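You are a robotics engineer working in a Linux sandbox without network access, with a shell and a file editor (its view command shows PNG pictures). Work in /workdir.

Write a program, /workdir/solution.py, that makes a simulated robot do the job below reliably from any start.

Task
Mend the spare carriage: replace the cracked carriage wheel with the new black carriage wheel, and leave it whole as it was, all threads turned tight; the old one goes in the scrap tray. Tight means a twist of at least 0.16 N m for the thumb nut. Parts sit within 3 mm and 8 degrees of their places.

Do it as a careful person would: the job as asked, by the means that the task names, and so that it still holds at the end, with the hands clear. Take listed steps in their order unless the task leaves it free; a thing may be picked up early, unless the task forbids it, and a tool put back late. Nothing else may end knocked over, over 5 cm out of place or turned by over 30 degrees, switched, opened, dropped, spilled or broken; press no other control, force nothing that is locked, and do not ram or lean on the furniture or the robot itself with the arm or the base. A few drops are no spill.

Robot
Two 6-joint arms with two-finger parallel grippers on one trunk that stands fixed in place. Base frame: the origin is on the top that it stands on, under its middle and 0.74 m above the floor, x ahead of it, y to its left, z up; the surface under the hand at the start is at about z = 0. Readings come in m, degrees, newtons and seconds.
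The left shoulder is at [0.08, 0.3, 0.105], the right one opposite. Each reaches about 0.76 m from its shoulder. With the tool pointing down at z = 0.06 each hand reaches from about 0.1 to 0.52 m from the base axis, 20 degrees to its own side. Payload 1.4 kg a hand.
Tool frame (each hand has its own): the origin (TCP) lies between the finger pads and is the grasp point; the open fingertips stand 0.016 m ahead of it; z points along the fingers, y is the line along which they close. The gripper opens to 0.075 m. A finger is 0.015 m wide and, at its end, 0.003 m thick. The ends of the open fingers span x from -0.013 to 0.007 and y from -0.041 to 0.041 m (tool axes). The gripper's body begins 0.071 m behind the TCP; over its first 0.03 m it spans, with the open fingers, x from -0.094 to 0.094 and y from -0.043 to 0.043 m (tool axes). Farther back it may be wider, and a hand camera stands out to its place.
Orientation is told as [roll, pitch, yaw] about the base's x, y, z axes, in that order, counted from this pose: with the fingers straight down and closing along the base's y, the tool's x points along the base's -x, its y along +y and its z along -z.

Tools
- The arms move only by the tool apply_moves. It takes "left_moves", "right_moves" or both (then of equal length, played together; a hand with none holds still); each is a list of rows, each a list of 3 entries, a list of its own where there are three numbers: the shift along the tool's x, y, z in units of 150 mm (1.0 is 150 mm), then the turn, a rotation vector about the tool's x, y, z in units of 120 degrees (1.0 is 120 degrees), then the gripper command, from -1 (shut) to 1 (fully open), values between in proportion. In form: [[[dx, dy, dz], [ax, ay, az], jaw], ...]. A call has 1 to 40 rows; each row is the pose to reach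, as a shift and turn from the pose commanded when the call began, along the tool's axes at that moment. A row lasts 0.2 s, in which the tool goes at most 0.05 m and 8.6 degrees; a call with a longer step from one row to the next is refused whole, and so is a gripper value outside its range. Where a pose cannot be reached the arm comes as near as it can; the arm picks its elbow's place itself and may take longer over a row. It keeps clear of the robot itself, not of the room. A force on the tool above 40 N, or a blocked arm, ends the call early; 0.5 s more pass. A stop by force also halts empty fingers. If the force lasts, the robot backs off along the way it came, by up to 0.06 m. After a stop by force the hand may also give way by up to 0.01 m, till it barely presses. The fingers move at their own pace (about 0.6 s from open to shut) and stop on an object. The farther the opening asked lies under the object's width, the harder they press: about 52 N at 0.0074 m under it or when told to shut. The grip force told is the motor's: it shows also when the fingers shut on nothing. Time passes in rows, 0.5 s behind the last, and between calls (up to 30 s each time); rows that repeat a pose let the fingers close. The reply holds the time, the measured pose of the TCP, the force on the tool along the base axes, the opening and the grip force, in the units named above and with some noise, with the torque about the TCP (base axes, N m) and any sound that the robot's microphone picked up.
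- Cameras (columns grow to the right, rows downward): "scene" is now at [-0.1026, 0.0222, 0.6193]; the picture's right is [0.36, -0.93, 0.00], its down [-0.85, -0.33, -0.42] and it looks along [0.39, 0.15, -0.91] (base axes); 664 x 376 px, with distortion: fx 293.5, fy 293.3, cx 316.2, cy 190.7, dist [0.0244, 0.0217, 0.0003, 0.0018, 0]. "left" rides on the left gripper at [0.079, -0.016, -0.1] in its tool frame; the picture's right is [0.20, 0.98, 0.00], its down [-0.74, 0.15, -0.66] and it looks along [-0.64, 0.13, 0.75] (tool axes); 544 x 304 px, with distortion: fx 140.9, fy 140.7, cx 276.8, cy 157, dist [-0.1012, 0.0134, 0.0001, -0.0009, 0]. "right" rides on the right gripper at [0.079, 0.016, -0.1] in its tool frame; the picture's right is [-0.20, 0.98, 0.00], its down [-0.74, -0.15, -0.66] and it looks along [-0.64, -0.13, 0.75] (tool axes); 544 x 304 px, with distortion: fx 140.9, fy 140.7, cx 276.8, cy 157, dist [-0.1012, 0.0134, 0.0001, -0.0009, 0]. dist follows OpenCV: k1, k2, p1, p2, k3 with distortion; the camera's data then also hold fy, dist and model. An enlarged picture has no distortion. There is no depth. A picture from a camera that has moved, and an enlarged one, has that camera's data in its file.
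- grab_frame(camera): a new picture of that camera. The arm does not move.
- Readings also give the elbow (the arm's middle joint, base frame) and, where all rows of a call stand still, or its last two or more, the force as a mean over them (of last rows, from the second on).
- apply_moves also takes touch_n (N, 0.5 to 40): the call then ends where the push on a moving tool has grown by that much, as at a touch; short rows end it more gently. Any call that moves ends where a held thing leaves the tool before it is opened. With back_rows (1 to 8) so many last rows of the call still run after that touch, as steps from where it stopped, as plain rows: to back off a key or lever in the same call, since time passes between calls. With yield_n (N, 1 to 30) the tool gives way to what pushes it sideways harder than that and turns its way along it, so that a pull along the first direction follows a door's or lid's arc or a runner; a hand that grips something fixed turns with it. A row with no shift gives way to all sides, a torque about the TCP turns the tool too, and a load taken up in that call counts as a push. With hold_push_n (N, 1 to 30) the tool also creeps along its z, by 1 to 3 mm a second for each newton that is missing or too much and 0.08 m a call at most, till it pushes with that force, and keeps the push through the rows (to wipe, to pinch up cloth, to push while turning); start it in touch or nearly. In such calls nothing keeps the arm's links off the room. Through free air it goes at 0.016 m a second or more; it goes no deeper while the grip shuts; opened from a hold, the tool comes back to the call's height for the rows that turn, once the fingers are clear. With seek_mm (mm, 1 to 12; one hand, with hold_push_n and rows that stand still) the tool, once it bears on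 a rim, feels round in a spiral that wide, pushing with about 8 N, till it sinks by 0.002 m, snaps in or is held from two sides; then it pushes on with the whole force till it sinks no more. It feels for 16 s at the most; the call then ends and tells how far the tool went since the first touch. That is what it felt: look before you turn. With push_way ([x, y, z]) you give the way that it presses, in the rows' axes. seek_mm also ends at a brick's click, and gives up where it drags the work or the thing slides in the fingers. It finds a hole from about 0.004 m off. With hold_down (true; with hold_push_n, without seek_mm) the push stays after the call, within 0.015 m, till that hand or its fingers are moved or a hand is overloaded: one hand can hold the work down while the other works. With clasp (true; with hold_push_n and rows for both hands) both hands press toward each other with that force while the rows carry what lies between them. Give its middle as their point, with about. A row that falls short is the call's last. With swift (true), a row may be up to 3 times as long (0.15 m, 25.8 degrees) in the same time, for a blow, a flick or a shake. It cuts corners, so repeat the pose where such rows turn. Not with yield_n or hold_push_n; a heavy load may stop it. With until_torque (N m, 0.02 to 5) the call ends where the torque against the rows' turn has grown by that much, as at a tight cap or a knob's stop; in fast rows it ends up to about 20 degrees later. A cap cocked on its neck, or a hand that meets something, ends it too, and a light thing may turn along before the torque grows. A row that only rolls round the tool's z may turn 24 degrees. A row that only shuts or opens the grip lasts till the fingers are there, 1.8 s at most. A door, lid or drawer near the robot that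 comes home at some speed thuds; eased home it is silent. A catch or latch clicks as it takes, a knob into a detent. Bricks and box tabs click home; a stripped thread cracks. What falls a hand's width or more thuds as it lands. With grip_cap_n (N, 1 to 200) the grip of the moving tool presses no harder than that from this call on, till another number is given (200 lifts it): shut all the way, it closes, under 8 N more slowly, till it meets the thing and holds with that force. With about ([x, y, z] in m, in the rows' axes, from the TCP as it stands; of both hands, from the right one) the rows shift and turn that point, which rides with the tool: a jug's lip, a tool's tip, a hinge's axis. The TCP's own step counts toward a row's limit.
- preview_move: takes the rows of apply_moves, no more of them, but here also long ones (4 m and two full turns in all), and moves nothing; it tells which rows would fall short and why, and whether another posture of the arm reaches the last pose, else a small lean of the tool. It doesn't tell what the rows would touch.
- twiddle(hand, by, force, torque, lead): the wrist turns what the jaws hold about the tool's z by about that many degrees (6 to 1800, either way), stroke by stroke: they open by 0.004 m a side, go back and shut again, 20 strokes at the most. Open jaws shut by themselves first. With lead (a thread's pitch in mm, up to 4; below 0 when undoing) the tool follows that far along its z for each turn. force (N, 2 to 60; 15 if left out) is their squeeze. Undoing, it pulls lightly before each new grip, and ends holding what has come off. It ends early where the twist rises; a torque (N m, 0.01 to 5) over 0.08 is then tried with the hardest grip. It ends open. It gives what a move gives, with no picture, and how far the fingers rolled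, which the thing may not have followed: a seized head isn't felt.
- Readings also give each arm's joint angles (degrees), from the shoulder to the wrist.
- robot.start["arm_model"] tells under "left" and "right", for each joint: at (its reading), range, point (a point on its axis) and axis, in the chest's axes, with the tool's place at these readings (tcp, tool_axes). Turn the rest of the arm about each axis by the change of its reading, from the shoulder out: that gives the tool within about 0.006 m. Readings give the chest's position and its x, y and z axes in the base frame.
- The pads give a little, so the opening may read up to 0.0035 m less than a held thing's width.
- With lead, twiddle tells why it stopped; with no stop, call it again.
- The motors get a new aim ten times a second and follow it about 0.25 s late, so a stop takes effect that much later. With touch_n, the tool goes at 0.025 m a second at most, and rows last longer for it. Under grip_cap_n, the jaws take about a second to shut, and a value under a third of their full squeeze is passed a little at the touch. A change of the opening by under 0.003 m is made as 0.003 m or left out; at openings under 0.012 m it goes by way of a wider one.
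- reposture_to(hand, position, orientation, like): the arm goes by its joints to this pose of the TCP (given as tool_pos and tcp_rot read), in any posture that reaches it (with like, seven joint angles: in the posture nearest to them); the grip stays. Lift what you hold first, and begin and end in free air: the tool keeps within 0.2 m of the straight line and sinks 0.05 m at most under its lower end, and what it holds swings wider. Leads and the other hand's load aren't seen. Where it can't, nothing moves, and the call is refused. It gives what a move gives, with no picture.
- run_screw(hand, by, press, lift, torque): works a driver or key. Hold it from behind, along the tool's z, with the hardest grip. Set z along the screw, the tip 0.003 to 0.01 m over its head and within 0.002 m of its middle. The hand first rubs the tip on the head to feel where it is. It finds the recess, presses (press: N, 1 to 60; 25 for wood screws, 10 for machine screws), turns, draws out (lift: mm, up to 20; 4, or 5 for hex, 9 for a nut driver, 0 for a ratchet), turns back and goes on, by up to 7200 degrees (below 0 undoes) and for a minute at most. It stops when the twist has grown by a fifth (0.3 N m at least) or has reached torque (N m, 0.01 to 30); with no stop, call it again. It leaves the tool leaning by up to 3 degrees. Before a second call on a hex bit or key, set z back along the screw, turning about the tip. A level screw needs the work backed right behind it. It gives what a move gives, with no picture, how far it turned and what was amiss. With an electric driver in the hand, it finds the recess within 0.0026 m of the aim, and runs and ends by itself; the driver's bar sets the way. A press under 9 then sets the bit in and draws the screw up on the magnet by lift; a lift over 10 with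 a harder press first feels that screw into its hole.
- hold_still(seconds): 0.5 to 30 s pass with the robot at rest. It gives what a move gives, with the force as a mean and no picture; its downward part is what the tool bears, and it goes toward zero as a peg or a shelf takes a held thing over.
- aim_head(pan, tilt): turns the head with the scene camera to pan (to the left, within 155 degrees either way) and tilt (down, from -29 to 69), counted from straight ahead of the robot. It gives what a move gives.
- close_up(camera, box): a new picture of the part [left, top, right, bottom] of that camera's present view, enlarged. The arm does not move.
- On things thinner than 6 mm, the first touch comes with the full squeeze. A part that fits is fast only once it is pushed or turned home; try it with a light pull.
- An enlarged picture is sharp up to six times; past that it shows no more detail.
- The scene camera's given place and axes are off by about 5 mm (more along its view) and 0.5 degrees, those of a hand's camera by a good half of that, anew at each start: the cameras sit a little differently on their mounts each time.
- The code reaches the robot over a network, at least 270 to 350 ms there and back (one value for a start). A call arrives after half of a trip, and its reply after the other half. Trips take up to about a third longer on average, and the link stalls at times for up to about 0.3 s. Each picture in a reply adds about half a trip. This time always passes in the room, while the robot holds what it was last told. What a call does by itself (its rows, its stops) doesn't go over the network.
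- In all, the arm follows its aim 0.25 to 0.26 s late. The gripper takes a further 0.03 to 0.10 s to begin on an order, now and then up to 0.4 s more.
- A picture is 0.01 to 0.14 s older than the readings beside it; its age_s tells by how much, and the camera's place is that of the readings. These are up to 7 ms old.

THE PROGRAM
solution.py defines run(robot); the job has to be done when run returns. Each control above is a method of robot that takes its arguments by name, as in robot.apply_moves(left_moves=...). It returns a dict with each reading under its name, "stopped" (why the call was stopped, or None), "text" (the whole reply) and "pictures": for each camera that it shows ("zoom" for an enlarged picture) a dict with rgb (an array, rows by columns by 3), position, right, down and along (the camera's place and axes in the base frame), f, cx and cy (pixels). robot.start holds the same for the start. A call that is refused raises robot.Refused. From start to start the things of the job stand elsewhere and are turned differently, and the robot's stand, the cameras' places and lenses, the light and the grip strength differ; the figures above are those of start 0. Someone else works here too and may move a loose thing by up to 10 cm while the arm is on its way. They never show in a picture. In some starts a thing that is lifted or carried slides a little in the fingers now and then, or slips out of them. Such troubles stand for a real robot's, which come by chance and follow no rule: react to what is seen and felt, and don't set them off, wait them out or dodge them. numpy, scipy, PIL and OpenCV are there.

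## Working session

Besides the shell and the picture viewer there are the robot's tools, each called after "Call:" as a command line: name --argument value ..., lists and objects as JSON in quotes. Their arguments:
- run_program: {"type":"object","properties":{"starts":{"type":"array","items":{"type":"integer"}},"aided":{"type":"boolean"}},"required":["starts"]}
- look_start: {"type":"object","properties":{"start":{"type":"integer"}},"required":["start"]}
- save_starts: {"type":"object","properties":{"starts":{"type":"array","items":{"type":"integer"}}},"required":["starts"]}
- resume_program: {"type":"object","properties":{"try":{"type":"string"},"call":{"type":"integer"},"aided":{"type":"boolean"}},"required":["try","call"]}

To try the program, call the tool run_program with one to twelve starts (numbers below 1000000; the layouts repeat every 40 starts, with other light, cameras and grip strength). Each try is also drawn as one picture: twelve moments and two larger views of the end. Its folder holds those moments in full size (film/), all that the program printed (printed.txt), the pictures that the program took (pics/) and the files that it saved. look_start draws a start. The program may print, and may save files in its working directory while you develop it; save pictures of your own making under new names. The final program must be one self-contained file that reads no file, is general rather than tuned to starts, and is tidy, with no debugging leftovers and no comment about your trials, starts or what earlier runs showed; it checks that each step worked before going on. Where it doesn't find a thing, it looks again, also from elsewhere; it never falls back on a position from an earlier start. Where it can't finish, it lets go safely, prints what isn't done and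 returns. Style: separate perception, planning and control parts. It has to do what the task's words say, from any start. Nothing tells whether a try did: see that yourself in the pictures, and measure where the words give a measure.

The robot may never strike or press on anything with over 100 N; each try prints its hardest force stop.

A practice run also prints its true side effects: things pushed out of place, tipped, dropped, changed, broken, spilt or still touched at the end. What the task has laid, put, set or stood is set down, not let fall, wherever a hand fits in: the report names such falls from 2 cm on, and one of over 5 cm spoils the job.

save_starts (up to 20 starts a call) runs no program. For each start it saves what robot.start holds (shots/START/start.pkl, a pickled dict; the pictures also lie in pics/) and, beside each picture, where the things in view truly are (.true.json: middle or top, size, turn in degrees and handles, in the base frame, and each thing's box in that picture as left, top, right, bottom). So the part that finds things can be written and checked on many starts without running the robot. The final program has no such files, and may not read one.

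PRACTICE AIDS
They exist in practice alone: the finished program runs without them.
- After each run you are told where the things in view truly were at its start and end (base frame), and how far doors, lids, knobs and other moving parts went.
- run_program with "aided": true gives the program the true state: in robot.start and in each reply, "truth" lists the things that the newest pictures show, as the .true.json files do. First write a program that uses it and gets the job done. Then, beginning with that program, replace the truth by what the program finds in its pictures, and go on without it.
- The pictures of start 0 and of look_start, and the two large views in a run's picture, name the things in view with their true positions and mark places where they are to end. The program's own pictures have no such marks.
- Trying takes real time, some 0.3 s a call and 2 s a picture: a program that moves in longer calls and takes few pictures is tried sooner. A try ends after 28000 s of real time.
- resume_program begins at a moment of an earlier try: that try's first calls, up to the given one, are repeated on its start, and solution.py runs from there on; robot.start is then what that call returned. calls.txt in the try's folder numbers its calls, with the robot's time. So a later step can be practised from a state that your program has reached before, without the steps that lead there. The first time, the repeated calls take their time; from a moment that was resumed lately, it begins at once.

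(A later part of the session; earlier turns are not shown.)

Call:
run_program --starts '[343,344,345,347,350,351,356,357,348,339,327,337]'

```text
start 343: the program ran to its end; ended at 1313 s after 584 calls; force stops 0; side effects: none; picture: runs/027_start343/film.png
truly, at the start (base frame, m): black carriage wheel middle [0.069, 0.093, 0.006], turned -178.0 degrees; wheel spacer middle [0.373, 0.167, 0.014], turned -135.0 degrees; wheel spacer middle [0.373, 0.167, 0.038], turned -135.0 degrees; black carriage wheel middle [0.373, 0.167, 0.026], turned -135.0 degrees; black carriage wheel middle [0.3, 0.093, 0.026], turned -135.0 degrees; top plate middle [0.31, 0.157, 0.058], turned -135.0 degrees; thumb nut middle [0.283, 0.184, 0.06], turned -135.0 degrees; thumb nut middle [0.373, 0.167, 0.06], turned -135.0 degrees; thumb nut middle [0.3, 0.093, 0.06], turned -135.0 degrees; cracked carriage wheel middle [0.283, 0.184, 0.026], turned -135.0 degrees; scrap tray top [0.441, 0.354, 0.004], turned -144.0 degrees; scrap tray middle [0.441, 0.354, 0.015], turned -144.0 degrees; carriage plate middle [0.311, 0.156, 0.032], turned -135.0 degrees; leaflet middle [0.512, 0.028, 0.133], turned -132.0 degrees; duct tape middle [0.163, -0.431, 0.024], turned -115.0 degrees
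truly, at the end (base frame, m): wheel spacer middle [0.284, 0.184, 0.014], turned -138.0 degrees; wheel spacer middle [0.284, 0.184, 0.038], turned -142.0 degrees; black carriage wheel middle [0.284, 0.184, 0.026], turned -164.0 degrees; black carriage wheel middle [0.374, 0.166, 0.026], turned -136.0 degrees; wheel spacer middle [0.3, 0.093, 0.038], turned -135.0 degrees; black carriage wheel middle [0.3, 0.093, 0.026], turned -135.0 degrees; top plate middle [0.31, 0.156, 0.058], turned -136.0 degrees; thumb nut middle [0.284, 0.184, 0.06], turned -143.0 degrees; thumb nut middle [0.374, 0.166, 0.06], turned 89.0 degrees; thumb nut middle [0.3, 0.094, 0.06], turned 172.0 degrees; cracked carriage wheel middle [0.441, 0.352, 0.01], turned -71.0 degrees; scrap tray top [0.44, 0.354, 0.004], turned -144.0 degrees; scrap tray middle [0.44, 0.354, 0.015], turned -144.0 degrees; carriage plate middle [0.312, 0.156, 0.032], turned -136.0 degrees; duct tape middle [0.163, -0.431, 0.024], turned -115.0 degrees; leaflet middle [0.512, 0.028, 0.133], turned -132.0 degrees
The carriage is mended.

start 344: the program ran to its end; ended at 1342 s after 588 calls; force stops 0; side effects: none; picture: runs/027_start344/film.png
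truly, at the start (base frame, m): black carriage wheel middle [0.166, 0.212, 0.006], turned 161.0 degrees; wheel spacer middle [0.444, 0.238, 0.014], turned -135.0 degrees; wheel spacer middle [0.444, 0.238, 0.038], turned -135.0 degrees; black carriage wheel middle [0.444, 0.238, 0.026], turned -135.0 degrees; wheel spacer middle [0.371, 0.164, 0.014], turned -135.0 degrees; wheel spacer middle [0.371, 0.164, 0.038], turned -135.0 degrees; black carriage wheel middle [0.371, 0.164, 0.026], turned -135.0 degrees; top plate middle [0.38, 0.228, 0.058], turned -135.0 degrees; thumb nut middle [0.354, 0.255, 0.06], turned -135.0 degrees; thumb nut middle [0.444, 0.238, 0.06], turned -135.0 degrees; thumb nut middle [0.371, 0.164, 0.06], turned -135.0 degrees; cracked carriage wheel middle [0.354, 0.255, 0.026], turned -135.0 degrees; carriage plate middle [0.382, 0.226, 0.032], turned -135.0 degrees; scrap tray middle [0.549, 0.431, 0.015], turned -122.0 degrees; duct tape middle [0.233, -0.361, 0.024], turned -115.0 degrees; leaflet middle [0.611, 0.082, 0.133], turned -131.0 degrees
truly, at the end (base frame, m): wheel spacer middle [0.354, 0.255, 0.014], turned -138.0 degrees; black carriage wheel middle [0.354, 0.255, 0.026], turned 131.0 degrees; black carriage wheel middle [0.444, 0.236, 0.026], turned -136.0 degrees; black carriage wheel middle [0.369, 0.164, 0.026], turned -136.0 degrees; top plate middle [0.38, 0.228, 0.058], turned -136.0 degrees; thumb nut middle [0.354, 0.255, 0.06], turned -108.0 degrees; thumb nut middle [0.444, 0.237, 0.06], turned -57.0 degrees; thumb nut middle [0.37, 0.164, 0.06], turned -108.0 degrees; cracked carriage wheel middle [0.546, 0.431, 0.01], turned -111.0 degrees; scrap tray top [0.55, 0.431, 0.004], turned -122.0 degrees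; duct tape middle [0.233, -0.361, 0.024], turned -115.0 degrees; carriage plate middle [0.382, 0.226, 0.032], turned -136.0 degrees; scrap tray middle [0.55, 0.431, 0.015], turned -122.0 degrees; leaflet middle [0.611, 0.082, 0.133], turned -131.0 degrees
The carriage is mended.

start 345: the program ran to its end; ended at 1522 s after 678 calls; force stops 0; side effects: none; picture: runs/027_start345/film.png
truly, at the start (base frame, m): black carriage wheel middle [0.331, -0.104, 0.006], turned -29.0 degrees; wheel spacer middle [0.479, 0.132, 0.014], turned -135.0 degrees; black carriage wheel middle [0.479, 0.132, 0.026], turned -135.0 degrees; wheel spacer middle [0.406, 0.058, 0.014], turned -135.0 degrees; wheel spacer middle [0.406, 0.058, 0.038], turned -135.0 degrees; black carriage wheel middle [0.406, 0.058, 0.026], turned -135.0 degrees; top plate middle [0.416, 0.122, 0.058], turned -135.0 degrees; thumb nut middle [0.389, 0.148, 0.06], turned -135.0 degrees; thumb nut middle [0.479, 0.132, 0.06], turned -135.0 degrees; thumb nut middle [0.406, 0.058, 0.06], turned -135.0 degrees; cracked carriage wheel middle [0.389, 0.148, 0.026], turned -135.0 degrees; scrap tray top [0.588, 0.268, 0.004], turned -134.0 degrees; carriage plate middle [0.417, 0.12, 0.032], turned -135.0 degrees; scrap tray middle [0.588, 0.268, 0.015], turned -134.0 degrees; duct tape middle [0.269, -0.467, 0.024], turned -115.0 degrees; leaflet middle [0.613, -0.028, 0.133], turned -134.0 degrees
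truly, at the end (base frame, m): wheel spacer middle [0.39, 0.149, 0.014], turned -136.0 degrees; wheel spacer middle [0.39, 0.149, 0.038], turned -138.0 degrees; black carriage wheel middle [0.389, 0.149, 0.026], turned -43.0 degrees; wheel spacer middle [0.48, 0.13, 0.014], turned -136.0 degrees; black carriage wheel middle [0.48, 0.13, 0.026], turned -136.0 degrees; wheel spacer middle [0.405, 0.058, 0.014], turned -136.0 degrees; wheel spacer middle [0.405, 0.058, 0.038], turned -136.0 degrees; black carriage wheel middle [0.405, 0.058, 0.026], turned -136.0 degrees; top plate middle [0.415, 0.122, 0.058], turned -136.0 degrees; thumb nut middle [0.389, 0.149, 0.06], turned -139.0 degrees; thumb nut middle [0.479, 0.131, 0.06], turned 120.0 degrees; thumb nut middle [0.405, 0.058, 0.06], turned -25.0 degrees; cracked carriage wheel middle [0.589, 0.265, 0.01], turned -113.0 degrees; scrap tray top [0.589, 0.266, 0.004], turned -134.0 degrees; duct tape middle [0.269, -0.467, 0.024], turned -115.0 degrees; carriage plate middle [0.417, 0.12, 0.032], turned -136.0 degrees
Trouble: stopped in row 8 (left hand): the held thing left the tool; the commanded pose is now the measured one
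The carriage is mended.

start 347: the program ran to its end; ended at 1316 s after 593 calls; force stops 0; side effects: none; picture: runs/027_start347/film.png
truly, at the start (base frame, m): black carriage wheel middle [0.528, 0.271, 0.006], turned 125.0 degrees; wheel spacer middle [0.444, 0.238, 0.014], turned -135.0 degrees; wheel spacer middle [0.444, 0.238, 0.038], turned -135.0 degrees; black carriage wheel middle [0.444, 0.238, 0.026], turned -135.0 degrees; wheel spacer middle [0.371, 0.164, 0.014], turned -135.0 degrees; wheel spacer middle [0.371, 0.164, 0.038], turned -135.0 degrees; black carriage wheel middle [0.371, 0.164, 0.026], turned -135.0 degrees; top plate middle [0.38, 0.228, 0.058], turned -135.0 degrees; thumb nut middle [0.354, 0.255, 0.06], turned -135.0 degrees; thumb nut middle [0.444, 0.238, 0.06], turned -135.0 degrees; thumb nut middle [0.371, 0.164, 0.06], turned -135.0 degrees; cracked carriage wheel middle [0.354, 0.255, 0.026], turned -135.0 degrees; carriage plate middle [0.382, 0.226, 0.032], turned -135.0 degrees; duct tape middle [0.233, -0.361, 0.024], turned -115.0 degrees; scrap tray middle [0.554, 0.438, 0.015], turned -114.0 degrees; leaflet middle [0.588, 0.048, 0.133], turned -138.0 degrees
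truly, at the end (base frame, m): wheel spacer middle [0.354, 0.255, 0.014], turned -135.0 degrees; black carriage wheel middle [0.354, 0.255, 0.026], turned 59.0 degrees; black carriage wheel middle [0.444, 0.237, 0.026], turned -136.0 degrees; black carriage wheel middle [0.369, 0.164, 0.026], turned -136.0 degrees; top plate middle [0.38, 0.228, 0.058], turned -136.0 degrees; thumb nut middle [0.354, 0.255, 0.06], turned -134.0 degrees; thumb nut middle [0.444, 0.237, 0.06], turned -77.0 degrees; thumb nut middle [0.37, 0.164, 0.06], turned -109.0 degrees; cracked carriage wheel middle [0.553, 0.432, 0.01], turned -109.0 degrees; scrap tray top [0.556, 0.434, 0.004], turned -114.0 degrees; carriage plate middle [0.382, 0.226, 0.032], turned -136.0 degrees; duct tape middle [0.233, -0.361, 0.024], turned -115.0 degrees; scrap tray middle [0.556, 0.434, 0.015], turned -114.0 degrees; leaflet middle [0.588, 0.048, 0.133], turned -138.0 degrees
The carriage is mended.

start 350: the program ran to its end; ended at 1440 s after 643 calls; force stops 0; side effects: none; picture: runs/027_start350/film.png
truly, at the start (base frame, m): black carriage wheel middle [0.241, 0.13, 0.006], turned -157.0 degrees; wheel spacer middle [0.479, 0.202, 0.014], turned -135.0 degrees; black carriage wheel middle [0.479, 0.202, 0.026], turned -135.0 degrees; wheel spacer middle [0.406, 0.129, 0.014], turned -135.0 degrees; wheel spacer middle [0.406, 0.129, 0.038], turned -135.0 degrees; black carriage wheel middle [0.406, 0.129, 0.026], turned -135.0 degrees; top plate middle [0.416, 0.192, 0.058], turned -135.0 degrees; thumb nut middle [0.389, 0.219, 0.06], turned -135.0 degrees; thumb nut middle [0.479, 0.202, 0.06], turned -135.0 degrees; thumb nut middle [0.406, 0.129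, 0.06], turned -135.0 degrees; cracked carriage wheel middle [0.389, 0.219, 0.026], turned -135.0 degrees; scrap tray top [0.679, 0.388, 0.004], turned -136.0 degrees; duct tape middle [0.269, -0.396, 0.024], turned -115.0 degrees; carriage plate middle [0.417, 0.191, 0.032], turned -135.0 degrees; scrap tray middle [0.679, 0.388, 0.015], turned -136.0 degrees; leaflet middle [0.572, -0.038, 0.133], turned -139.0 degrees
truly, at the end (base frame, m): black carriage wheel middle [0.39, 0.22, 0.026], turned -129.0 degrees; black carriage wheel middle [0.479, 0.201, 0.026], turned -136.0 degrees; black carriage wheel middle [0.405, 0.129, 0.026], turned -136.0 degrees; top plate middle [0.416, 0.192, 0.058], turned -136.0 degrees; thumb nut middle [0.389, 0.22, 0.06], turned -52.0 degrees; thumb nut middle [0.48, 0.201, 0.06], turned -170.0 degrees; thumb nut middle [0.405, 0.129, 0.06], turned -34.0 degrees; cracked carriage wheel middle [0.694, 0.375, 0.01], turned -112.0 degrees; scrap tray top [0.679, 0.388, 0.004], turned -136.0 degrees; duct tape middle [0.269, -0.396, 0.024], turned -115.0 degrees; carriage plate middle [0.417, 0.191, 0.032], turned -136.0 degrees
Trouble: the tray is out of reach with this grip
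The carriage is mended.

start 351: the program ran to its end; ended at 1364 s after 635 calls; force stops 0; side effects: none; picture: runs/027_start351/film.png
truly, at the start (base frame, m): wheel spacer middle [0.389, 0.219, 0.014], turned -135.0 degrees; black carriage wheel middle [0.576, 0.24, 0.006], turned -52.0 degrees; wheel spacer middle [0.479, 0.202, 0.014], turned -135.0 degrees; black carriage wheel middle [0.479, 0.202, 0.026], turned -135.0 degrees; wheel spacer middle [0.406, 0.129, 0.014], turned -135.0 degrees; wheel spacer middle [0.406, 0.129, 0.038], turned -135.0 degrees; black carriage wheel middle [0.406, 0.129, 0.026], turned -135.0 degrees; top plate middle [0.416, 0.192, 0.058], turned -135.0 degrees; thumb nut middle [0.389, 0.219, 0.06], turned -135.0 degrees; thumb nut middle [0.479, 0.202, 0.06], turned -135.0 degrees; thumb nut middle [0.406, 0.129, 0.06], turned -135.0 degrees; cracked carriage wheel middle [0.389, 0.219, 0.026], turned -135.0 degrees; scrap tray top [0.69, 0.339, 0.004], turned -143.0 degrees; carriage plate middle [0.417, 0.191, 0.032], turned -135.0 degrees; duct tape middle [0.269, -0.396, 0.024], turned -115.0 degrees; scrap tray middle [0.69, 0.339, 0.015], turned -143.0 degrees
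truly, at the end (base frame, m): wheel spacer middle [0.389, 0.22, 0.014], turned -136.0 degrees; black carriage wheel middle [0.389, 0.219, 0.026], turned -45.0 degrees; black carriage wheel middle [0.479, 0.201, 0.026], turned -136.0 degrees; black carriage wheel middle [0.404, 0.129, 0.026], turned -136.0 degrees; top plate middle [0.416, 0.191, 0.058], turned -136.0 degrees; thumb nut middle [0.389, 0.219, 0.06], turned 143.0 degrees; thumb nut middle [0.479, 0.201, 0.06], turned -145.0 degrees; thumb nut middle [0.405, 0.129, 0.06], turned -109.0 degrees; cracked carriage wheel middle [0.7, 0.327, 0.01], turned -133.0 degrees; scrap tray top [0.69, 0.339, 0.004], turned -143.0 degrees; carriage plate middle [0.417, 0.191, 0.032], turned -136.0 degrees; duct tape middle [0.269, -0.396, 0.024], turned -115.0 degrees
The carriage is mended.

start 356: the program ran to its end; ended at 1513 s after 713 calls; force stops 0; side effects: none; picture: runs/027_start356/film.png
truly, at the start (base frame, m): black carriage wheel middle [0.269, 0.168, 0.006], turned -68.0 degrees; wheel spacer middle [0.515, 0.167, 0.014], turned -135.0 degrees; black carriage wheel middle [0.515, 0.167, 0.026], turned -135.0 degrees; wheel spacer middle [0.441, 0.093, 0.014], turned -135.0 degrees; wheel spacer middle [0.441, 0.093, 0.038], turned -135.0 degrees; black carriage wheel middle [0.441, 0.093, 0.026], turned -135.0 degrees; top plate middle [0.451, 0.157, 0.058], turned -135.0 degrees; thumb nut middle [0.424, 0.184, 0.06], turned -135.0 degrees; thumb nut middle [0.515, 0.167, 0.06], turned -135.0 degrees; thumb nut middle [0.441, 0.093, 0.06], turned -135.0 degrees; cracked carriage wheel middle [0.424, 0.184, 0.026], turned -135.0 degrees; scrap tray top [0.601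, 0.342, 0.004], turned -160.0 degrees; carriage plate middle [0.453, 0.156, 0.032], turned -135.0 degrees; duct tape middle [0.304, -0.431, 0.024], turned -115.0 degrees; scrap tray middle [0.601, 0.342, 0.015], turned -160.0 degrees; leaflet middle [0.598, -0.005, 0.133], turned -136.0 degrees
truly, at the end (base frame, m): black carriage wheel middle [0.425, 0.184, 0.026], turned -56.0 degrees; black carriage wheel middle [0.515, 0.166, 0.026], turned -136.0 degrees; wheel spacer middle [0.44, 0.094, 0.038], turned -137.0 degrees; black carriage wheel middle [0.44, 0.094, 0.026], turned -137.0 degrees; top plate middle [0.451, 0.157, 0.058], turned -136.0 degrees; thumb nut middle [0.425, 0.184, 0.06], turned -26.0 degrees; thumb nut middle [0.515, 0.166, 0.06], turned -127.0 degrees; thumb nut middle [0.44, 0.093, 0.06], turned -157.0 degrees; cracked carriage wheel middle [0.605, 0.342, 0.01], turned -111.0 degrees; scrap tray top [0.602, 0.342, 0.004], turned -160.0 degrees; duct tape middle [0.304, -0.431, 0.024], turned -115.0 degrees; carriage plate middle [0.452, 0.155, 0.032], turned -136.0 degrees
Trouble: stopped in row 8 (left hand): the held thing left the tool; the commanded pose is now the measured one
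Trouble: stopped in row 6 (left hand): the held thing left the tool; the commanded pose is now the measured one
The carriage is mended.

start 357: the program ran to its end; ended at 1316 s after 576 calls; force stops 0; side effects: none; picture: runs/027_start357/film.png
truly, at the start (base frame, m): wheel spacer middle [0.354, 0.184, 0.014], turned -135.0 degrees; wheel spacer middle [0.354, 0.184, 0.038], turned -135.0 degrees; black carriage wheel middle [0.331, 0.009, 0.006], turned -59.0 degrees; wheel spacer middle [0.444, 0.167, 0.014], turned -135.0 degrees; black carriage wheel middle [0.444, 0.167, 0.026], turned -135.0 degrees; wheel spacer middle [0.371, 0.093, 0.014], turned -135.0 degrees; wheel spacer middle [0.371, 0.093, 0.038], turned -135.0 degrees; black carriage wheel middle [0.371, 0.093, 0.026], turned -135.0 degrees; top plate middle [0.38, 0.157, 0.058], turned -135.0 degrees; thumb nut middle [0.354, 0.184, 0.06], turned -135.0 degrees; thumb nut middle [0.444, 0.167, 0.06], turned -135.0 degrees; thumb nut middle [0.371, 0.093, 0.06], turned -135.0 degrees; cracked carriage wheel middle [0.354, 0.184, 0.026], turned -135.0 degrees; scrap tray top [0.618, 0.308, 0.004], turned -123.0 degrees; carriage plate middle [0.382, 0.156, 0.032], turned -135.0 degrees; duct tape middle [0.233, -0.431, 0.024], turned -115.0 degrees
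truly, at the end (base frame, m): black carriage wheel middle [0.353, 0.184, 0.026], turned -20.0 degrees; black carriage wheel middle [0.443, 0.166, 0.026], turned -136.0 degrees; wheel spacer middle [0.369, 0.094, 0.038], turned -136.0 degrees; black carriage wheel middle [0.369, 0.094, 0.026], turned -136.0 degrees; top plate middle [0.379, 0.157, 0.058], turned -136.0 degrees; thumb nut middle [0.353, 0.184, 0.06], turned -40.0 degrees; thumb nut middle [0.444, 0.166, 0.06], turned 138.0 degrees; thumb nut middle [0.369, 0.093, 0.06], turned -80.0 degrees; cracked carriage wheel middle [0.624, 0.304, 0.01], turned -112.0 degrees; scrap tray top [0.618, 0.308, 0.004], turned -123.0 degrees; duct tape middle [0.233, -0.431, 0.024], turned -115.0 degrees; carriage plate middle [0.381, 0.155, 0.032], turned -136.0 degrees; leaflet middle [0.517, -0.065, 0.133], turned -148.0 degrees
The carriage is mended.

start 348: the program ran to its end; ended at 1359 s after 593 calls; force stops 0; side effects: none; picture: runs/027_start348/film.png
truly, at the start (base frame, m): black carriage wheel middle [0.174, 0.288, 0.006], turned -167.0 degrees; wheel spacer middle [0.444, 0.238, 0.014], turned -135.0 degrees; wheel spacer middle [0.444, 0.238, 0.038], turned -135.0 degrees; black carriage wheel middle [0.444, 0.238, 0.026], turned -135.0 degrees; wheel spacer middle [0.371, 0.164, 0.014], turned -135.0 degrees; black carriage wheel middle [0.371, 0.164, 0.026], turned -135.0 degrees; top plate middle [0.38, 0.228, 0.058], turned -135.0 degrees; thumb nut middle [0.354, 0.255, 0.06], turned -135.0 degrees; thumb nut middle [0.444, 0.238, 0.06], turned -135.0 degrees; thumb nut middle [0.371, 0.164, 0.06], turned -135.0 degrees; cracked carriage wheel middle [0.354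, 0.255, 0.026], turned -135.0 degrees; scrap tray top [0.563, 0.335, 0.004], turned -134.0 degrees; carriage plate middle [0.382, 0.226, 0.032], turned -135.0 degrees; scrap tray middle [0.563, 0.335, 0.015], turned -134.0 degrees; duct tape middle [0.233, -0.361, 0.024], turned -115.0 degrees; leaflet middle [0.532, 0.041, 0.133], turned -130.0 degrees
truly, at the end (base frame, m): wheel spacer middle [0.354, 0.256, 0.014], turned -136.0 degrees; wheel spacer middle [0.354, 0.255, 0.038], turned -127.0 degrees; black carriage wheel middle [0.354, 0.255, 0.026], turned -52.0 degrees; black carriage wheel middle [0.444, 0.237, 0.026], turned -136.0 degrees; black carriage wheel middle [0.369, 0.164, 0.026], turned -135.0 degrees; top plate middle [0.38, 0.228, 0.058], turned -136.0 degrees; thumb nut middle [0.354, 0.255, 0.06], turned -122.0 degrees; thumb nut middle [0.444, 0.237, 0.06], turned -77.0 degrees; thumb nut middle [0.37, 0.164, 0.06], turned -34.0 degrees; cracked carriage wheel middle [0.559, 0.335, 0.01], turned -124.0 degrees; scrap tray top [0.563, 0.335, 0.004], turned -134.0 degrees; carriage plate middle [0.382, 0.226, 0.032], turned -136.0 degrees; duct tape middle [0.233, -0.361, 0.024], turned -115.0 degrees; leaflet middle [0.532, 0.041, 0.133], turned -130.0 degrees; scrap tray middle [0.563, 0.335, 0.015], turned -134.0 degrees
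Trouble: stopped in row 7 (left hand): the held thing left the tool; the commanded pose is now the measured one
The carriage is mended.

start 339: the program ran to its end; ended at 1581 s after 727 calls; force stops 0; side effects: none; picture: runs/027_start339/film.png
truly, at the start (base frame, m): black carriage wheel middle [0.295, 0.155, 0.006], turned 172.0 degrees; wheel spacer middle [0.55, 0.202, 0.014], turned -135.0 degrees; black carriage wheel middle [0.55, 0.202, 0.026], turned -135.0 degrees; wheel spacer middle [0.477, 0.129, 0.014], turned -135.0 degrees; wheel spacer middle [0.477, 0.129, 0.038], turned -135.0 degrees; black carriage wheel middle [0.477, 0.129, 0.026], turned -135.0 degrees; top plate middle [0.486, 0.192, 0.058], turned -135.0 degrees; thumb nut middle [0.46, 0.219, 0.06], turned -135.0 degrees; thumb nut middle [0.55, 0.202, 0.06], turned -135.0 degrees; thumb nut middle [0.477, 0.129, 0.06], turned -135.0 degrees; cracked carriage wheel middle [0.46, 0.219, 0.026], turned -135.0 degrees; duct tape middle [0.339, -0.396, 0.024], turned -115.0 degrees; carriage plate middle [0.488, 0.191, 0.032], turned -135.0 degrees; scrap tray middle [0.656, 0.459, 0.015], turned -111.0 degrees; leaflet middle [0.652, -0.015, 0.133], turned -130.0 degrees
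truly, at the end (base frame, m): wheel spacer middle [0.46, 0.219, 0.014], turned -135.0 degrees; black carriage wheel middle [0.461, 0.22, 0.026], turned -169.0 degrees; black carriage wheel middle [0.55, 0.201, 0.026], turned -137.0 degrees; black carriage wheel middle [0.476, 0.129, 0.026], turned -136.0 degrees; top plate middle [0.487, 0.192, 0.058], turned -136.0 degrees; thumb nut middle [0.46, 0.22, 0.06], turned 178.0 degrees; thumb nut middle [0.551, 0.202, 0.06], turned 120.0 degrees; thumb nut middle [0.476, 0.129, 0.06], turned 179.0 degrees; cracked carriage wheel middle [0.657, 0.461, 0.01], turned -108.0 degrees; scrap tray top [0.656, 0.459, 0.004], turned -111.0 degrees; duct tape middle [0.339, -0.396, 0.024], turned -115.0 degrees; carriage plate middle [0.488, 0.191, 0.032], turned -136.0 degrees
Trouble: stopped in row 6 (left hand): the held thing left the tool; the commanded pose is now the measured one
The carriage is mended.

start 327: the program ran to its end; ended at 1403 s after 683 calls; force stops 0; side effects: none; picture: runs/027_start327/film.png
truly, at the start (base frame, m): black carriage wheel middle [0.247, 0.195, 0.006], turned 36.0 degrees; wheel spacer middle [0.55, 0.202, 0.014], turned -135.0 degrees; black carriage wheel middle [0.55, 0.202, 0.026], turned -135.0 degrees; wheel spacer middle [0.477, 0.129, 0.014], turned -135.0 degrees; wheel spacer middle [0.477, 0.129, 0.038], turned -135.0 degrees; black carriage wheel middle [0.477, 0.129, 0.026], turned -135.0 degrees; top plate middle [0.486, 0.192, 0.058], turned -135.0 degrees; thumb nut middle [0.46, 0.219, 0.06], turned -135.0 degrees; thumb nut middle [0.55, 0.202, 0.06], turned -135.0 degrees; thumb nut middle [0.477, 0.129, 0.06], turned -135.0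 degrees; cracked carriage wheel middle [0.46, 0.219, 0.026], turned -135.0 degrees; scrap tray top [0.638, 0.363, 0.004], turned -150.0 degrees; duct tape middle [0.339, -0.396, 0.024], turned -115.0 degrees; carriage plate middle [0.488, 0.191, 0.032], turned -135.0 degrees; scrap tray middle [0.638, 0.363, 0.015], turned -150.0 degrees; leaflet middle [0.707, 0.059, 0.133], turned -132.0 degrees
truly, at the end (base frame, m): wheel spacer middle [0.46, 0.218, 0.014], turned -134.0 degrees; wheel spacer middle [0.46, 0.219, 0.038], turned -152.0 degrees; black carriage wheel middle [0.459, 0.218, 0.026], turned 53.0 degrees; black carriage wheel middle [0.55, 0.201, 0.026], turned -135.0 degrees; wheel spacer middle [0.476, 0.128, 0.038], turned -135.0 degrees; black carriage wheel middle [0.476, 0.128, 0.026], turned -135.0 degrees; top plate middle [0.486, 0.191, 0.058], turned -135.0 degrees; thumb nut middle [0.46, 0.218, 0.06], turned -89.0 degrees; thumb nut middle [0.55, 0.201, 0.06], turned -94.0 degrees; thumb nut middle [0.476, 0.128, 0.06], turned -64.0 degrees; cracked carriage wheel middle [0.626, 0.354, 0.01], turned -86.0 degrees; scrap tray top [0.638, 0.363, 0.004], turned -150.0 degrees; duct tape middle [0.339, -0.396, 0.024], turned -115.0 degrees; carriage plate middle [0.488, 0.19, 0.032], turned -135.0 degrees
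Trouble: the spacer is not where it was
The carriage is mended.

start 337: the program ran to its end; ended at 1379 s after 612 calls; force stops 0; side effects: none; picture: runs/027_start337/film.png
truly, at the start (base frame, m): black carriage wheel middle [0.331, 0.407, 0.006], turned -127.0 degrees; wheel spacer middle [0.479, 0.273, 0.014], turned -135.0 degrees; wheel spacer middle [0.479, 0.273, 0.038], turned -135.0 degrees; black carriage wheel middle [0.479, 0.273, 0.026], turned -135.0 degrees; wheel spacer middle [0.406, 0.199, 0.014], turned -135.0 degrees; wheel spacer middle [0.406, 0.199, 0.038], turned -135.0 degrees; black carriage wheel middle [0.406, 0.199, 0.026], turned -135.0 degrees; top plate middle [0.416, 0.263, 0.058], turned -135.0 degrees; thumb nut middle [0.389, 0.29, 0.06], turned -135.0 degrees; thumb nut middle [0.479, 0.273, 0.06], turned -135.0 degrees; thumb nut middle [0.406, 0.199, 0.06], turned -135.0 degrees; cracked carriage wheel middle [0.389, 0.29, 0.026], turned -135.0 degrees; carriage plate middle [0.417, 0.262, 0.032], turned -135.0 degrees; duct tape middle [0.269, -0.325, 0.024], turned -115.0 degrees; scrap tray middle [0.59, 0.443, 0.015], turned -102.0 degrees; leaflet middle [0.669, 0.16, 0.133], turned -145.0 degrees
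truly, at the end (base frame, m): wheel spacer middle [0.389, 0.291, 0.014], turned -136.0 degrees; wheel spacer middle [0.389, 0.29, 0.038], turned -136.0 degrees; black carriage wheel middle [0.389, 0.29, 0.026], turned -150.0 degrees; wheel spacer middle [0.479, 0.272, 0.014], turned -135.0 degrees; black carriage wheel middle [0.479, 0.272, 0.026], turned -135.0 degrees; black carriage wheel middle [0.404, 0.2, 0.026], turned -136.0 degrees; top plate middle [0.415, 0.263, 0.058], turned -136.0 degrees; thumb nut middle [0.389, 0.29, 0.06], turned -170.0 degrees; thumb nut middle [0.479, 0.272, 0.06], turned -161.0 degrees; thumb nut middle [0.405, 0.199, 0.06], turned -23.0 degrees; cracked carriage wheel middle [0.608, 0.438, 0.01], turned -120.0 degrees; scrap tray top [0.592, 0.44, 0.004], turned -102.0 degrees; duct tape middle [0.269, -0.325, 0.024], turned -115.0 degrees; carriage plate middle [0.417, 0.261, 0.032], turned -136.0 degrees
The carriage is mended.
```

```bash
cd /workdir; for d in runs/027_*; do echo "$d: $(grep 'tightened' $d/log.txt | sed -E 's/.*tightened (\w+).* T (-?[0-9.]+).*/\1:\2/' | tr '\n' ' ') $(grep END $d/log.txt)"; done; echo; grep -B12 -A22 "TROUBLE" runs/027_start350/log.txt | cut -c1-200; echo; grep -A22 "> scrap" runs/027_start347/log.txt | cut -c1-200 | tail -3;  grep -A16 "> set_down.*tray" runs/027_start347/log.txt | cut -c1-200; grep -A16 "> set_down.*tray" runs/027_start337/log.txt | cut -c1-200
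```

```text
runs/027_start327: True:0.6 True:0.43 True:0.55   683 1403.1  END cpu 35.872
runs/027_start337: True:0.55 True:0.4 True:0.45   612 1379.0  END cpu 30.5
runs/027_start339: True:0.4 True:0.73 True:0.5   727 1581.2  END cpu 46.072
runs/027_start343: True:0.55 True:0.49 True:0.63   584 1313.0  END cpu 27.692
runs/027_start344: True:0.7 True:0.47 True:0.48   588 1341.3  END cpu 29.009
runs/027_start345: True:0.6 True:0.69 True:0.48   678 1521.4  END cpu 41.963
runs/027_start347: True:0.5 True:0.37 True:0.53   593 1316.0  END cpu 28.439
runs/027_start348: True:0.75 True:0.5 True:0.41   593 1358.9  END cpu 33.234
runs/027_start350: True:0.53 True:0.38 True:0.5   643 1440.0  END cpu 33.744
runs/027_start351: True:0.59 True:0.4 True:0.44   635 1364.0  END cpu 32.507
runs/027_start356: True:0.5 True:0.62 True:0.55   713 1513.0  END cpu 38.712
runs/027_start357: True:0.38 True:0.75 True:0.4   576 1316.2  END cpu 27.77

 253  571.2        settled [ 0.1  0.6 -0.5] [-0.   0.1  0.2] sag [ 0.1 -0.1 -0.2  0.1  0.1 -0. ]
 255  573.0      fit crackedwheel 0.77 47 d [1.4 0.2 0.1] [-0.2 -0.2 -0. ] sd [0.6 0.1 0.3] [0.4 0.4 0. ]
 256  573.0      fit carriage 0.81 137 d [ 0.6 -0.3 -0.2] [ 0.1 -0.3 -0.1] sd [0.4 0.1 0.3] [0.2 0.2 0.1]
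 256  573.0      height 38.7 read 39.4
 258  575.8      fit carriage 0.81 141 d [ 0.9 -0.8  0.5] [ 0.1 -0.4 -0.2] sd [0.4 0.1 0.3] [0.2 0.3 0.2]
 258  575.8      height 42.0 read 43.4
 258  575.8      pulled True tool [390.0 211.5 42.2 h165 t24.7] F [-0.1, 0.3, -3.6] T -0.02 o 35.8
 259  581.1    > set_down left [672.8 362.3 11.2 h36 t14.0] tray
 259  581.1      > travel left [663.9 355.5 72.0 h-144 t38.7]
 261  585.7      fit crackedwheel 0.81 64 d [-0.1  0.2  0.1] [-0.1 -0.2 -0. ] sd [0.6 0.1 0.3] [0.4 0.3 0. ]
 261  585.7      hold [-6.9 -0.2 18.0 h180 t24.5] part [47.5 305.3 56.2 h81 t15.4] o 35.8 F [-1.7, -0.9, -0.6]
 262  585.7      fit scraptray 0.99 79 d [ 6.4  2.8 -1.2] [-0.5  0.4  0.3] sd [0.4 0.2 0.2] [0.4 0.3 0.3]
 262  585.7  !! TROUBLE the tray is out of reach with this grip
 262  585.7  > recover left
 263  588.1  > recover right
 263  588.1  > scrap  cracked wheel(hand 0.0)
 263  588.1    > set_down left [150.0 70.0 0.0 h-69 t0.0] table
 263  588.1      > travel left [147.3 76.3 63.0 h111 t24.5]
 265  597.2      fit crackedwheel 0.82 65 d [ 0.1  0.2 -0. ] [-0.  0. -0.] sd [0.6 0.1 0.3] [0.4 0.3 0. ]
 265  597.2      hold [-7.0 -0.3 18.1 h180 t24.6] part [-115.1 -274.0 44.1 h-24 t0.7] o 35.8 F [-0.4, -0.1, 2.2]
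 267  602.7      settled [ 0.5  0.6 -0.1] [ 0.3  0.2 -0.1] sag [ 0.2 -0.2 -0.1 -0.   0.2  0.1]
 271  610.4      released [149.8 71.2 4.4 h-69 t0.3] tool [149.4 78.4 23.5 h111 t24.5] F [1.1, 1.1, -0.3] T 0.0 o 53.8
 271  610.4      > rise left 0.02
 273  612.3      fit crackedwheel 0.93 86 d [2.3 0.5 4.4] [-1.2 -1.4  0. ] sd [0.4 0.1 0.3] [0.4 0.4 0. ]
 273  612.3    > rest right
 273  612.3    > take left cracked wheel(table 0.0) T(cost 10.8 lean 30 end [691.8 384.0 11.2 h8 t14.0])
 273  612.3      > close_in left cracked wheel(table 0.0) [-7.1 0.0 18.4 h180 t30.0] [152.7 70.7 0.0 h-68 t0.0]
 273  612.3        > travel left [150.0 77.3 58.4 h112 t30.0] 0.054
 273  612.3          > rise left 0.0174 0.005
 276  617.9        fit crackedwheel 0.97 84 d [-2.8  0.9 -0. ] [-0.8 -0.1  0. ] sd [0.7 0.2 0.5] [0.6 0.6 0. ]
 278  620.1        fit crackedwheel 0.85 78 d [ 0.4 -0.1 -0.3] [-0.7 -0.9 -0. ] sd [0.5 0.1 0.3] [0.4 0.3 0. ]
 279  622.5        !! TEXT left hand out of reach, approached as far as the arm can: row 4 (row 4: the arm would meet the robot's body; short by 0.004 m and 0.0 degrees)
 279  622.5        settled [-0.6 -0.5  4.3] [ 0.6  0.2 -0.1] sag [ 0.1 -0.3  0.1 -0.2  0.2  0.1]
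 280  622.5        fit crackedwheel 0.79 70 d [ 1.6 -0.5 -0.3] [-0.7 -0.8 -0. ] sd [0.5 0.1 0.3] [0.4 0.3 0. ]
 282  625.2        !! TEXT left hand out of reach, approached as far as the arm can: row 1 (row 1: the arm would meet the robot's body; short by 0.004 m and 1.0 degrees)

 255  563.6      fit crackedwheel 0.88 69 d [ 0.2  0.3 -0.2] [-0.4 -0.1 -0. ] sd [0.4 0.1 0.3] [0.4 0.3 0. ]
 255  563.6      hold [-5.1 -0.4 18.3 h180 t19.7] part [-26.2 275.6 46.8 h60 t0.2] o 35.6 F [-6.8, -1.6, -1.0]
 256  563.6      fit scraptray 0.96 72 d [ 3.5 -2.2 -5.3] [ 1.  -1.   0.4] sd [0.2 0.3 0.5] [0.9 0.7 0.3]
 253  559.5    > set_down left [544.6 441.5 4.0 h16 t0.0] tray
 253  559.5      > travel left [540.1 439.8 67.1 h-164 t19.9]
 255  563.6      fit crackedwheel 0.88 69 d [ 0.2  0.3 -0.2] [-0.4 -0.1 -0. ] sd [0.4 0.1 0.3] [0.4 0.3 0. ]
 255  563.6      hold [-5.1 -0.4 18.3 h180 t19.7] part [-26.2 275.6 46.8 h60 t0.2] o 35.6 F [-6.8, -1.6, -1.0]
 256  563.6      fit scraptray 0.96 72 d [ 3.5 -2.2 -5.3] [ 1.  -1.   0.4] sd [0.2 0.3 0.5] [0.9 0.7 0.3]
 259  570.7      settled [0.9 0.6 1.6] [ 0.1 -0.3  0. ] sag [-0.1  0.1 -0.3 -0.1  0.1 -0. ]
 262  575.5      released [543.8 440.3 1.3 h16 t0.3] tool [539.9 439.9 19.3 h-164 t19.7] F [0.5, 0.7, 4.5] T 0.03 o 53.5
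 262  575.5      > rise left 0.02
 264  577.4      fit crackedwheel 0.96 88 d [ 1.2 -4.6 -0.3] [-0.  -0.1  0. ] sd [0.3 0.1 0.2] [0.4 0.3 0. ]
 264  577.4  > install  new wheel(table 0.0)
 264  577.4    > rest right
 264  577.4    > take left new wheel(table 0.0) T(cost 0.8 lean 5 end [342.8 256.0 20.0 h-9 t0.0])
 264  577.4      > close_in left new wheel(table 0.0) [-1.0 0.0 18.0 h180 t5.0] [517.8 274.4 0.0 h57 t0.0]
 264  577.4        > travel left [517.2 273.6 58.0 h-123 t5.0] 0.054
 264  577.4          > rise left 0.01717 0.005
 267  584.2        fit newwheel 0.97 89 d [ 2.1 -1.2  0.3] [-0.7  0.5 -0. ] sd [0.2 0.4 0.6] [0.8 0.7 0. ]
 269  586.4        fit newwheel 0.95 87 d [ 1.2  1.5 -0. ] [-0.9  0.4  0. ] sd [0.1 0.3 0.3] [0.4 0.4 0. ]
 255  558.8    > set_down left [610.2 458.5 4.0 h16 t0.0] tray
 255  558.8      > travel left [600.8 455.4 65.7 h-164 t30.0]
 257  562.9      fit crackedwheel 0.87 61 d [0.1 0.1 0.1] [-0.7 -0.2 -0. ] sd [0.8 0.1 0.3] [0.4 0.4 0. ]
 257  562.9      hold [-9.9 -0.3 16.7 h180 t29.8] part [-3.2 262.9 46.5 h61 t0.2] o 34.7 F [-10.3, -3.6, -2.7]
 258  562.9      fit scraptray 0.87 68 d [-2.3 -3.8 -2.2] [ 1.6 -1.9  1. ] sd [0.4 0.6 0.6] [0.8 0.7 0.3]
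 261  569.6      settled [ 2.1 -1.1  2.2] [ 0.  -0.2 -0. ] sag [-0.  -0.2  0.2 -0.3  0.1 -0.1]
 265  576.4      released [620.6 453.5 6.9 h15 t2.1] tool [612.0 452.2 23.5 h-165 t32.4] F [3.8, 1.8, 6.2] T -0.09 o 53.6
 265  576.4      > rise left 0.02
 267  578.3      fit crackedwheel 0.87 80 d [ 4.3 -4.6  2.6] [-0.5 -1.5 -0. ] sd [0.5 0.1 0.3] [0.4 0.3 0. ]
 267  578.3  > install  new wheel(table 0.0)
 267  578.3    > rest right
 267  578.3    > take left new wheel(table 0.0) T(cost 0.0 lean 0 end [400.4 299.5 20.0 h-0 t0.0])
 267  578.3      > close_in left new wheel(table 0.0) [0.0 0.0 17.5 h180 t0.0] [344.7 417.9 0.0 h23 t0.0]
 267  578.3        > travel left [344.7 417.9 57.5 h-157 t0.0] 0.054
 267  578.3          > rise left 0.01343 0.005
 270  585.4        fit newwheel 0.98 90 d [-1.3  0.4  0. ] [-0.4  0.4 -0. ] sd [0.3 0.3 0.6] [0.8 0.8 0. ]
 272  587.5        fit newwheel 0.92 85 d [-0.   0.1  0.2] [-0.6  0.5  0. ] sd [0.2 0.2 0.3] [0.5 0.5 0. ]
```

View /workdir/runs/027_start356/film.png

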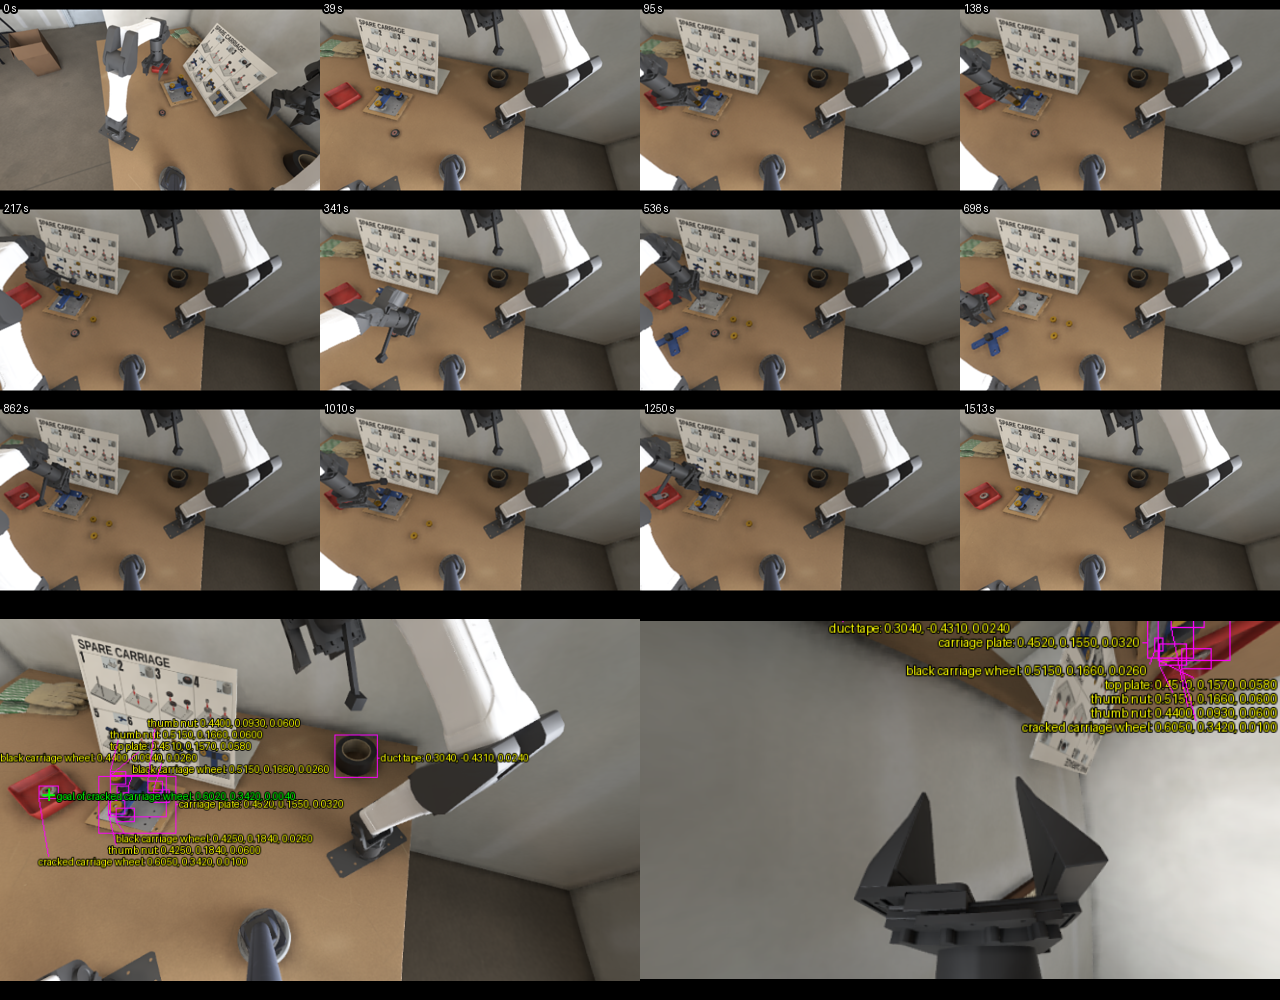

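```bash
cd /workdir; grep -c "would meet" runs/02[2-7]_*/log.txt | grep -v ":0"; echo; grep -h "!! TEXT" runs/02[2-47]_*/log.txt | sed -E 's/^ *[0-9]+ +[0-9.]+ +//; s/[0-9.]+/N/g' | sort | uniq -c | sort -rn | head -20; echo; grep -A45 "> take left cracked wheel(table" runs/027_start350/log.txt | cut -c1-190
```

```text
runs/025_start28/log.txt:5
runs/025_start302/log.txt:7
runs/025_start5/log.txt:4
runs/026_start302/log.txt:1
runs/027_start350/log.txt:5

      7 !! TEXT right hand out of reach, approached as far as the arm can: row N (row N: the arm can't take that pose from this posture; short by N m and N degrees)
      5 !! TEXT left hand out of reach, approached as far as the arm can: row N (row N: the arm would meet the robot's body; short by N m and N degrees)
      3 !! TEXT left hand out of reach, approached as far as the arm can: row N (row N: the arm can't take that pose from this posture; short by N m and N degrees)
      3 !! TEXT left hand out of reach, approached as far as the arm can: row N (row N: joint N at its end (N is at the shoulder); short by N m and N degrees)
      1 !! TEXT right hand out of reach, approached as far as the arm can: row N (row N: joint N at its end (N is at the shoulder); short by N m and N degrees)

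 273  612.3    > take left cracked wheel(table 0.0) T(cost 10.8 lean 30 end [691.8 384.0 11.2 h8 t14.0])
 273  612.3      > close_in left cracked wheel(table 0.0) [-7.1 0.0 18.4 h180 t30.0] [152.7 70.7 0.0 h-68 t0.0]
 273  612.3        > travel left [150.0 77.3 58.4 h112 t30.0] 0.054
 273  612.3          > rise left 0.0174 0.005
 276  617.9        fit crackedwheel 0.97 84 d [-2.8  0.9 -0. ] [-0.8 -0.1  0. ] sd [0.7 0.2 0.5] [0.6 0.6 0. ]
 278  620.1        fit crackedwheel 0.85 78 d [ 0.4 -0.1 -0.3] [-0.7 -0.9 -0. ] sd [0.5 0.1 0.3] [0.4 0.3 0. ]
 279  622.5        !! TEXT left hand out of reach, approached as far as the arm can: row 4 (row 4: the arm would meet the robot's body; short by 0.004 m and 0.0 degrees)
 279  622.5        settled [-0.6 -0.5  4.3] [ 0.6  0.2 -0.1] sag [ 0.1 -0.3  0.1 -0.2  0.2  0.1]
 280  622.5        fit crackedwheel 0.79 70 d [ 1.6 -0.5 -0.3] [-0.7 -0.8 -0. ] sd [0.5 0.1 0.3] [0.4 0.3 0. ]
 282  625.2        !! TEXT left hand out of reach, approached as far as the arm can: row 1 (row 1: the arm would meet the robot's body; short by 0.004 m and 1.0 degrees)
 282  625.2        settled [-0.1  1.1  2.3] [ 0.6  0.1 -0. ] sag [ 0.1 -0.3  0.3 -0.4  0.2  0.1]
 283  625.2        fit crackedwheel 0.83 73 d [2.6 0.7 0.6] [-0.5 -0.9 -0. ] sd [0.5 0.1 0.2] [0.4 0.3 0. ]
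 285  628.0        !! TEXT left hand out of reach, approached as far as the arm can: row 1 (row 1: the arm would meet the robot's body; short by 0.007 m and 0.0 degrees)
 285  628.0        settled [-2.   4.   1.5] [ 0.7  0.  -0.1] sag [ 0.  -0.1  0.3 -0.7  0.1  0.1]
 286  628.0        fit crackedwheel 0.87 77 d [-0.6  0.1 -0.4] [-0.3 -0.9  0. ] sd [0.5 0.1 0.2] [0.4 0.3 0. ]
 288  630.8        !! TEXT left hand out of reach, approached as far as the arm can: row 1 (row 1: the arm would meet the robot's body; short by 0.008 m and 1.0 degrees)
 288  630.8        settled [-1.8  2.7  1.6] [ 0.9  0.1 -0.1] sag [-0.1  0.   0.5 -0.9 -0.1  0. ]
 289  630.8        fit crackedwheel 0.81 72 d [ 0.1 -0.3 -0.1] [-0.6 -0.7 -0. ] sd [0.5 0.1 0.2] [0.4 0.3 0. ]
 291  633.6        !! TEXT left hand out of reach, approached as far as the arm can: row 1 (row 1: the arm would meet the robot's body; short by 0.008 m and 1.0 degrees)
 291  633.6        settled [-1.7  2.9  1.5] [ 1.1  0.1 -0.1] sag [-0.3  0.1  0.7 -1.1 -0.2 -0. ]
 293  635.4      fit crackedwheel 0.85 67 d [-1.1  0.3  0.5] [-0.7 -0.4 -0. ] sd [0.7 0.1 0.3] [0.4 0.3 0. ]
 295  639.5    > set_down left [691.8 384.0 11.2 h8 t14.0] tray
 295  639.5      > travel left [678.4 381.7 72.8 h-173 t42.6]
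 297  648.1      fit crackedwheel 0.86 68 d [-0.9  0.2  0.3] [-0.8  0.3  0. ] sd [0.6 0.1 0.3] [0.3 0.3 0. ]
 297  648.1      hold [-8.4 -0.5 19.0 h180 t28.8] part [42.7 334.4 49.8 h52 t13.3] o 35.8 F [-11.5, -0.2, -2.3]
 298  648.1      fit scraptray 0.84 71 d [-1.1 -8.2 -2.9] [ 1.3 -0.4  0.4] sd [0.5 0.4 0.4] [0.5 0.4 0.4]
 301  655.4      settled [-0.9  3.5 -3.8] [-0.1 -0.1  0.1] sag [-0.1  0.2  0.5 -0.9 -0.1  0. ]
 304  660.3      released [706.9 366.5 7.5 h6 t14.8] tool [694.3 364.9 25.2 h-174 t43.8] F [4.1, 0.3, 0.8] T -0.04 o 53.8
 304  660.3      > rise left 0.02
 306  662.1      fit crackedwheel 0.83 71 d [0.1 0.4 2.3] [ 0.  -0.4  0. ] sd [0.6 0.1 0.2] [0.3 0.3 0. ]
 306  662.1  > install  new wheel(table 0.0)
 306  662.1    > rest right
 306  662.1    > take left new wheel(table 0.0) T(cost 0.0 lean 0 end [395.9 210.0 20.0 h-15 t0.0])
 306  662.1      > close_in left new wheel(table 0.0) [0.0 0.0 17.5 h180 t0.0] [248.5 122.0 0.0 h-43 t0.0]
 306  662.1        > travel left [248.5 122.0 57.5 h137 t0.0] 0.054
 308  671.1        fit newwheel 0.98 90 d [-2.1 -0.  -0.4] [-0.   0.6 -0. ] sd [0.3 0.2 0.6] [0.8 0.7 0. ]
 310  673.2        fit newwheel 0.86 79 d [-0.6 -1.3  0.5] [-0.   0.6  0. ] sd [0.2 0.2 0.3] [0.5 0.5 0. ]
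 311  678.1        settled [-0.4  1.6 -0.1] [0.  0.1 0.1] sag [-0.1  0.2  0.4 -0.9 -0.1  0. ]
 313  679.9      fit newwheel 0.88 67 d [ 0.3 -0.1  0. ] [-0.6  1.   0. ] sd [0.4 0.1 0.4] [0.5 0.5 0. ]
 314  682.9    > fit_on left [395.9 210.0 20.0 h-15 t0.0]
 314  682.9      > travel left [394.8 210.3 96.1 h165 t1.2]
 316  686.8      fit carriage 0.98 151 d [-0.  -0.3 -0.6] [-0.2  0.1 -0.1] sd [0.3 0.1 0.4] [0.5 0.5 0.2]
 317  686.8      fit newwheel 0.93 71 d [ 0.1 -0.  -0. ] [-0.5 -0.2 -0. ] sd [0.3 0.1 0.3] [0.5 0.4 0. ]
 317  686.8      hold [-1.1 -0.1 17.1 h180 t1.0] part [-40.5 3.5 73.9 h30 t0.6] o 35.5 F [-1.0, 0.9, 1.4]
 318  691.6      settled [ 2.1 -0.6 -5.3] [-0.1  0.   0.2] sag [-0.   0.   0.3 -0.6 -0.1 -0. ]
 319  691.6      fit carriage 0.99 168 d [ 0.9 -1.2  0.4] [-0.2 -0.1 -0.1] sd [0.3 0.1 0.4] [0.4 0.5 0.2]
```

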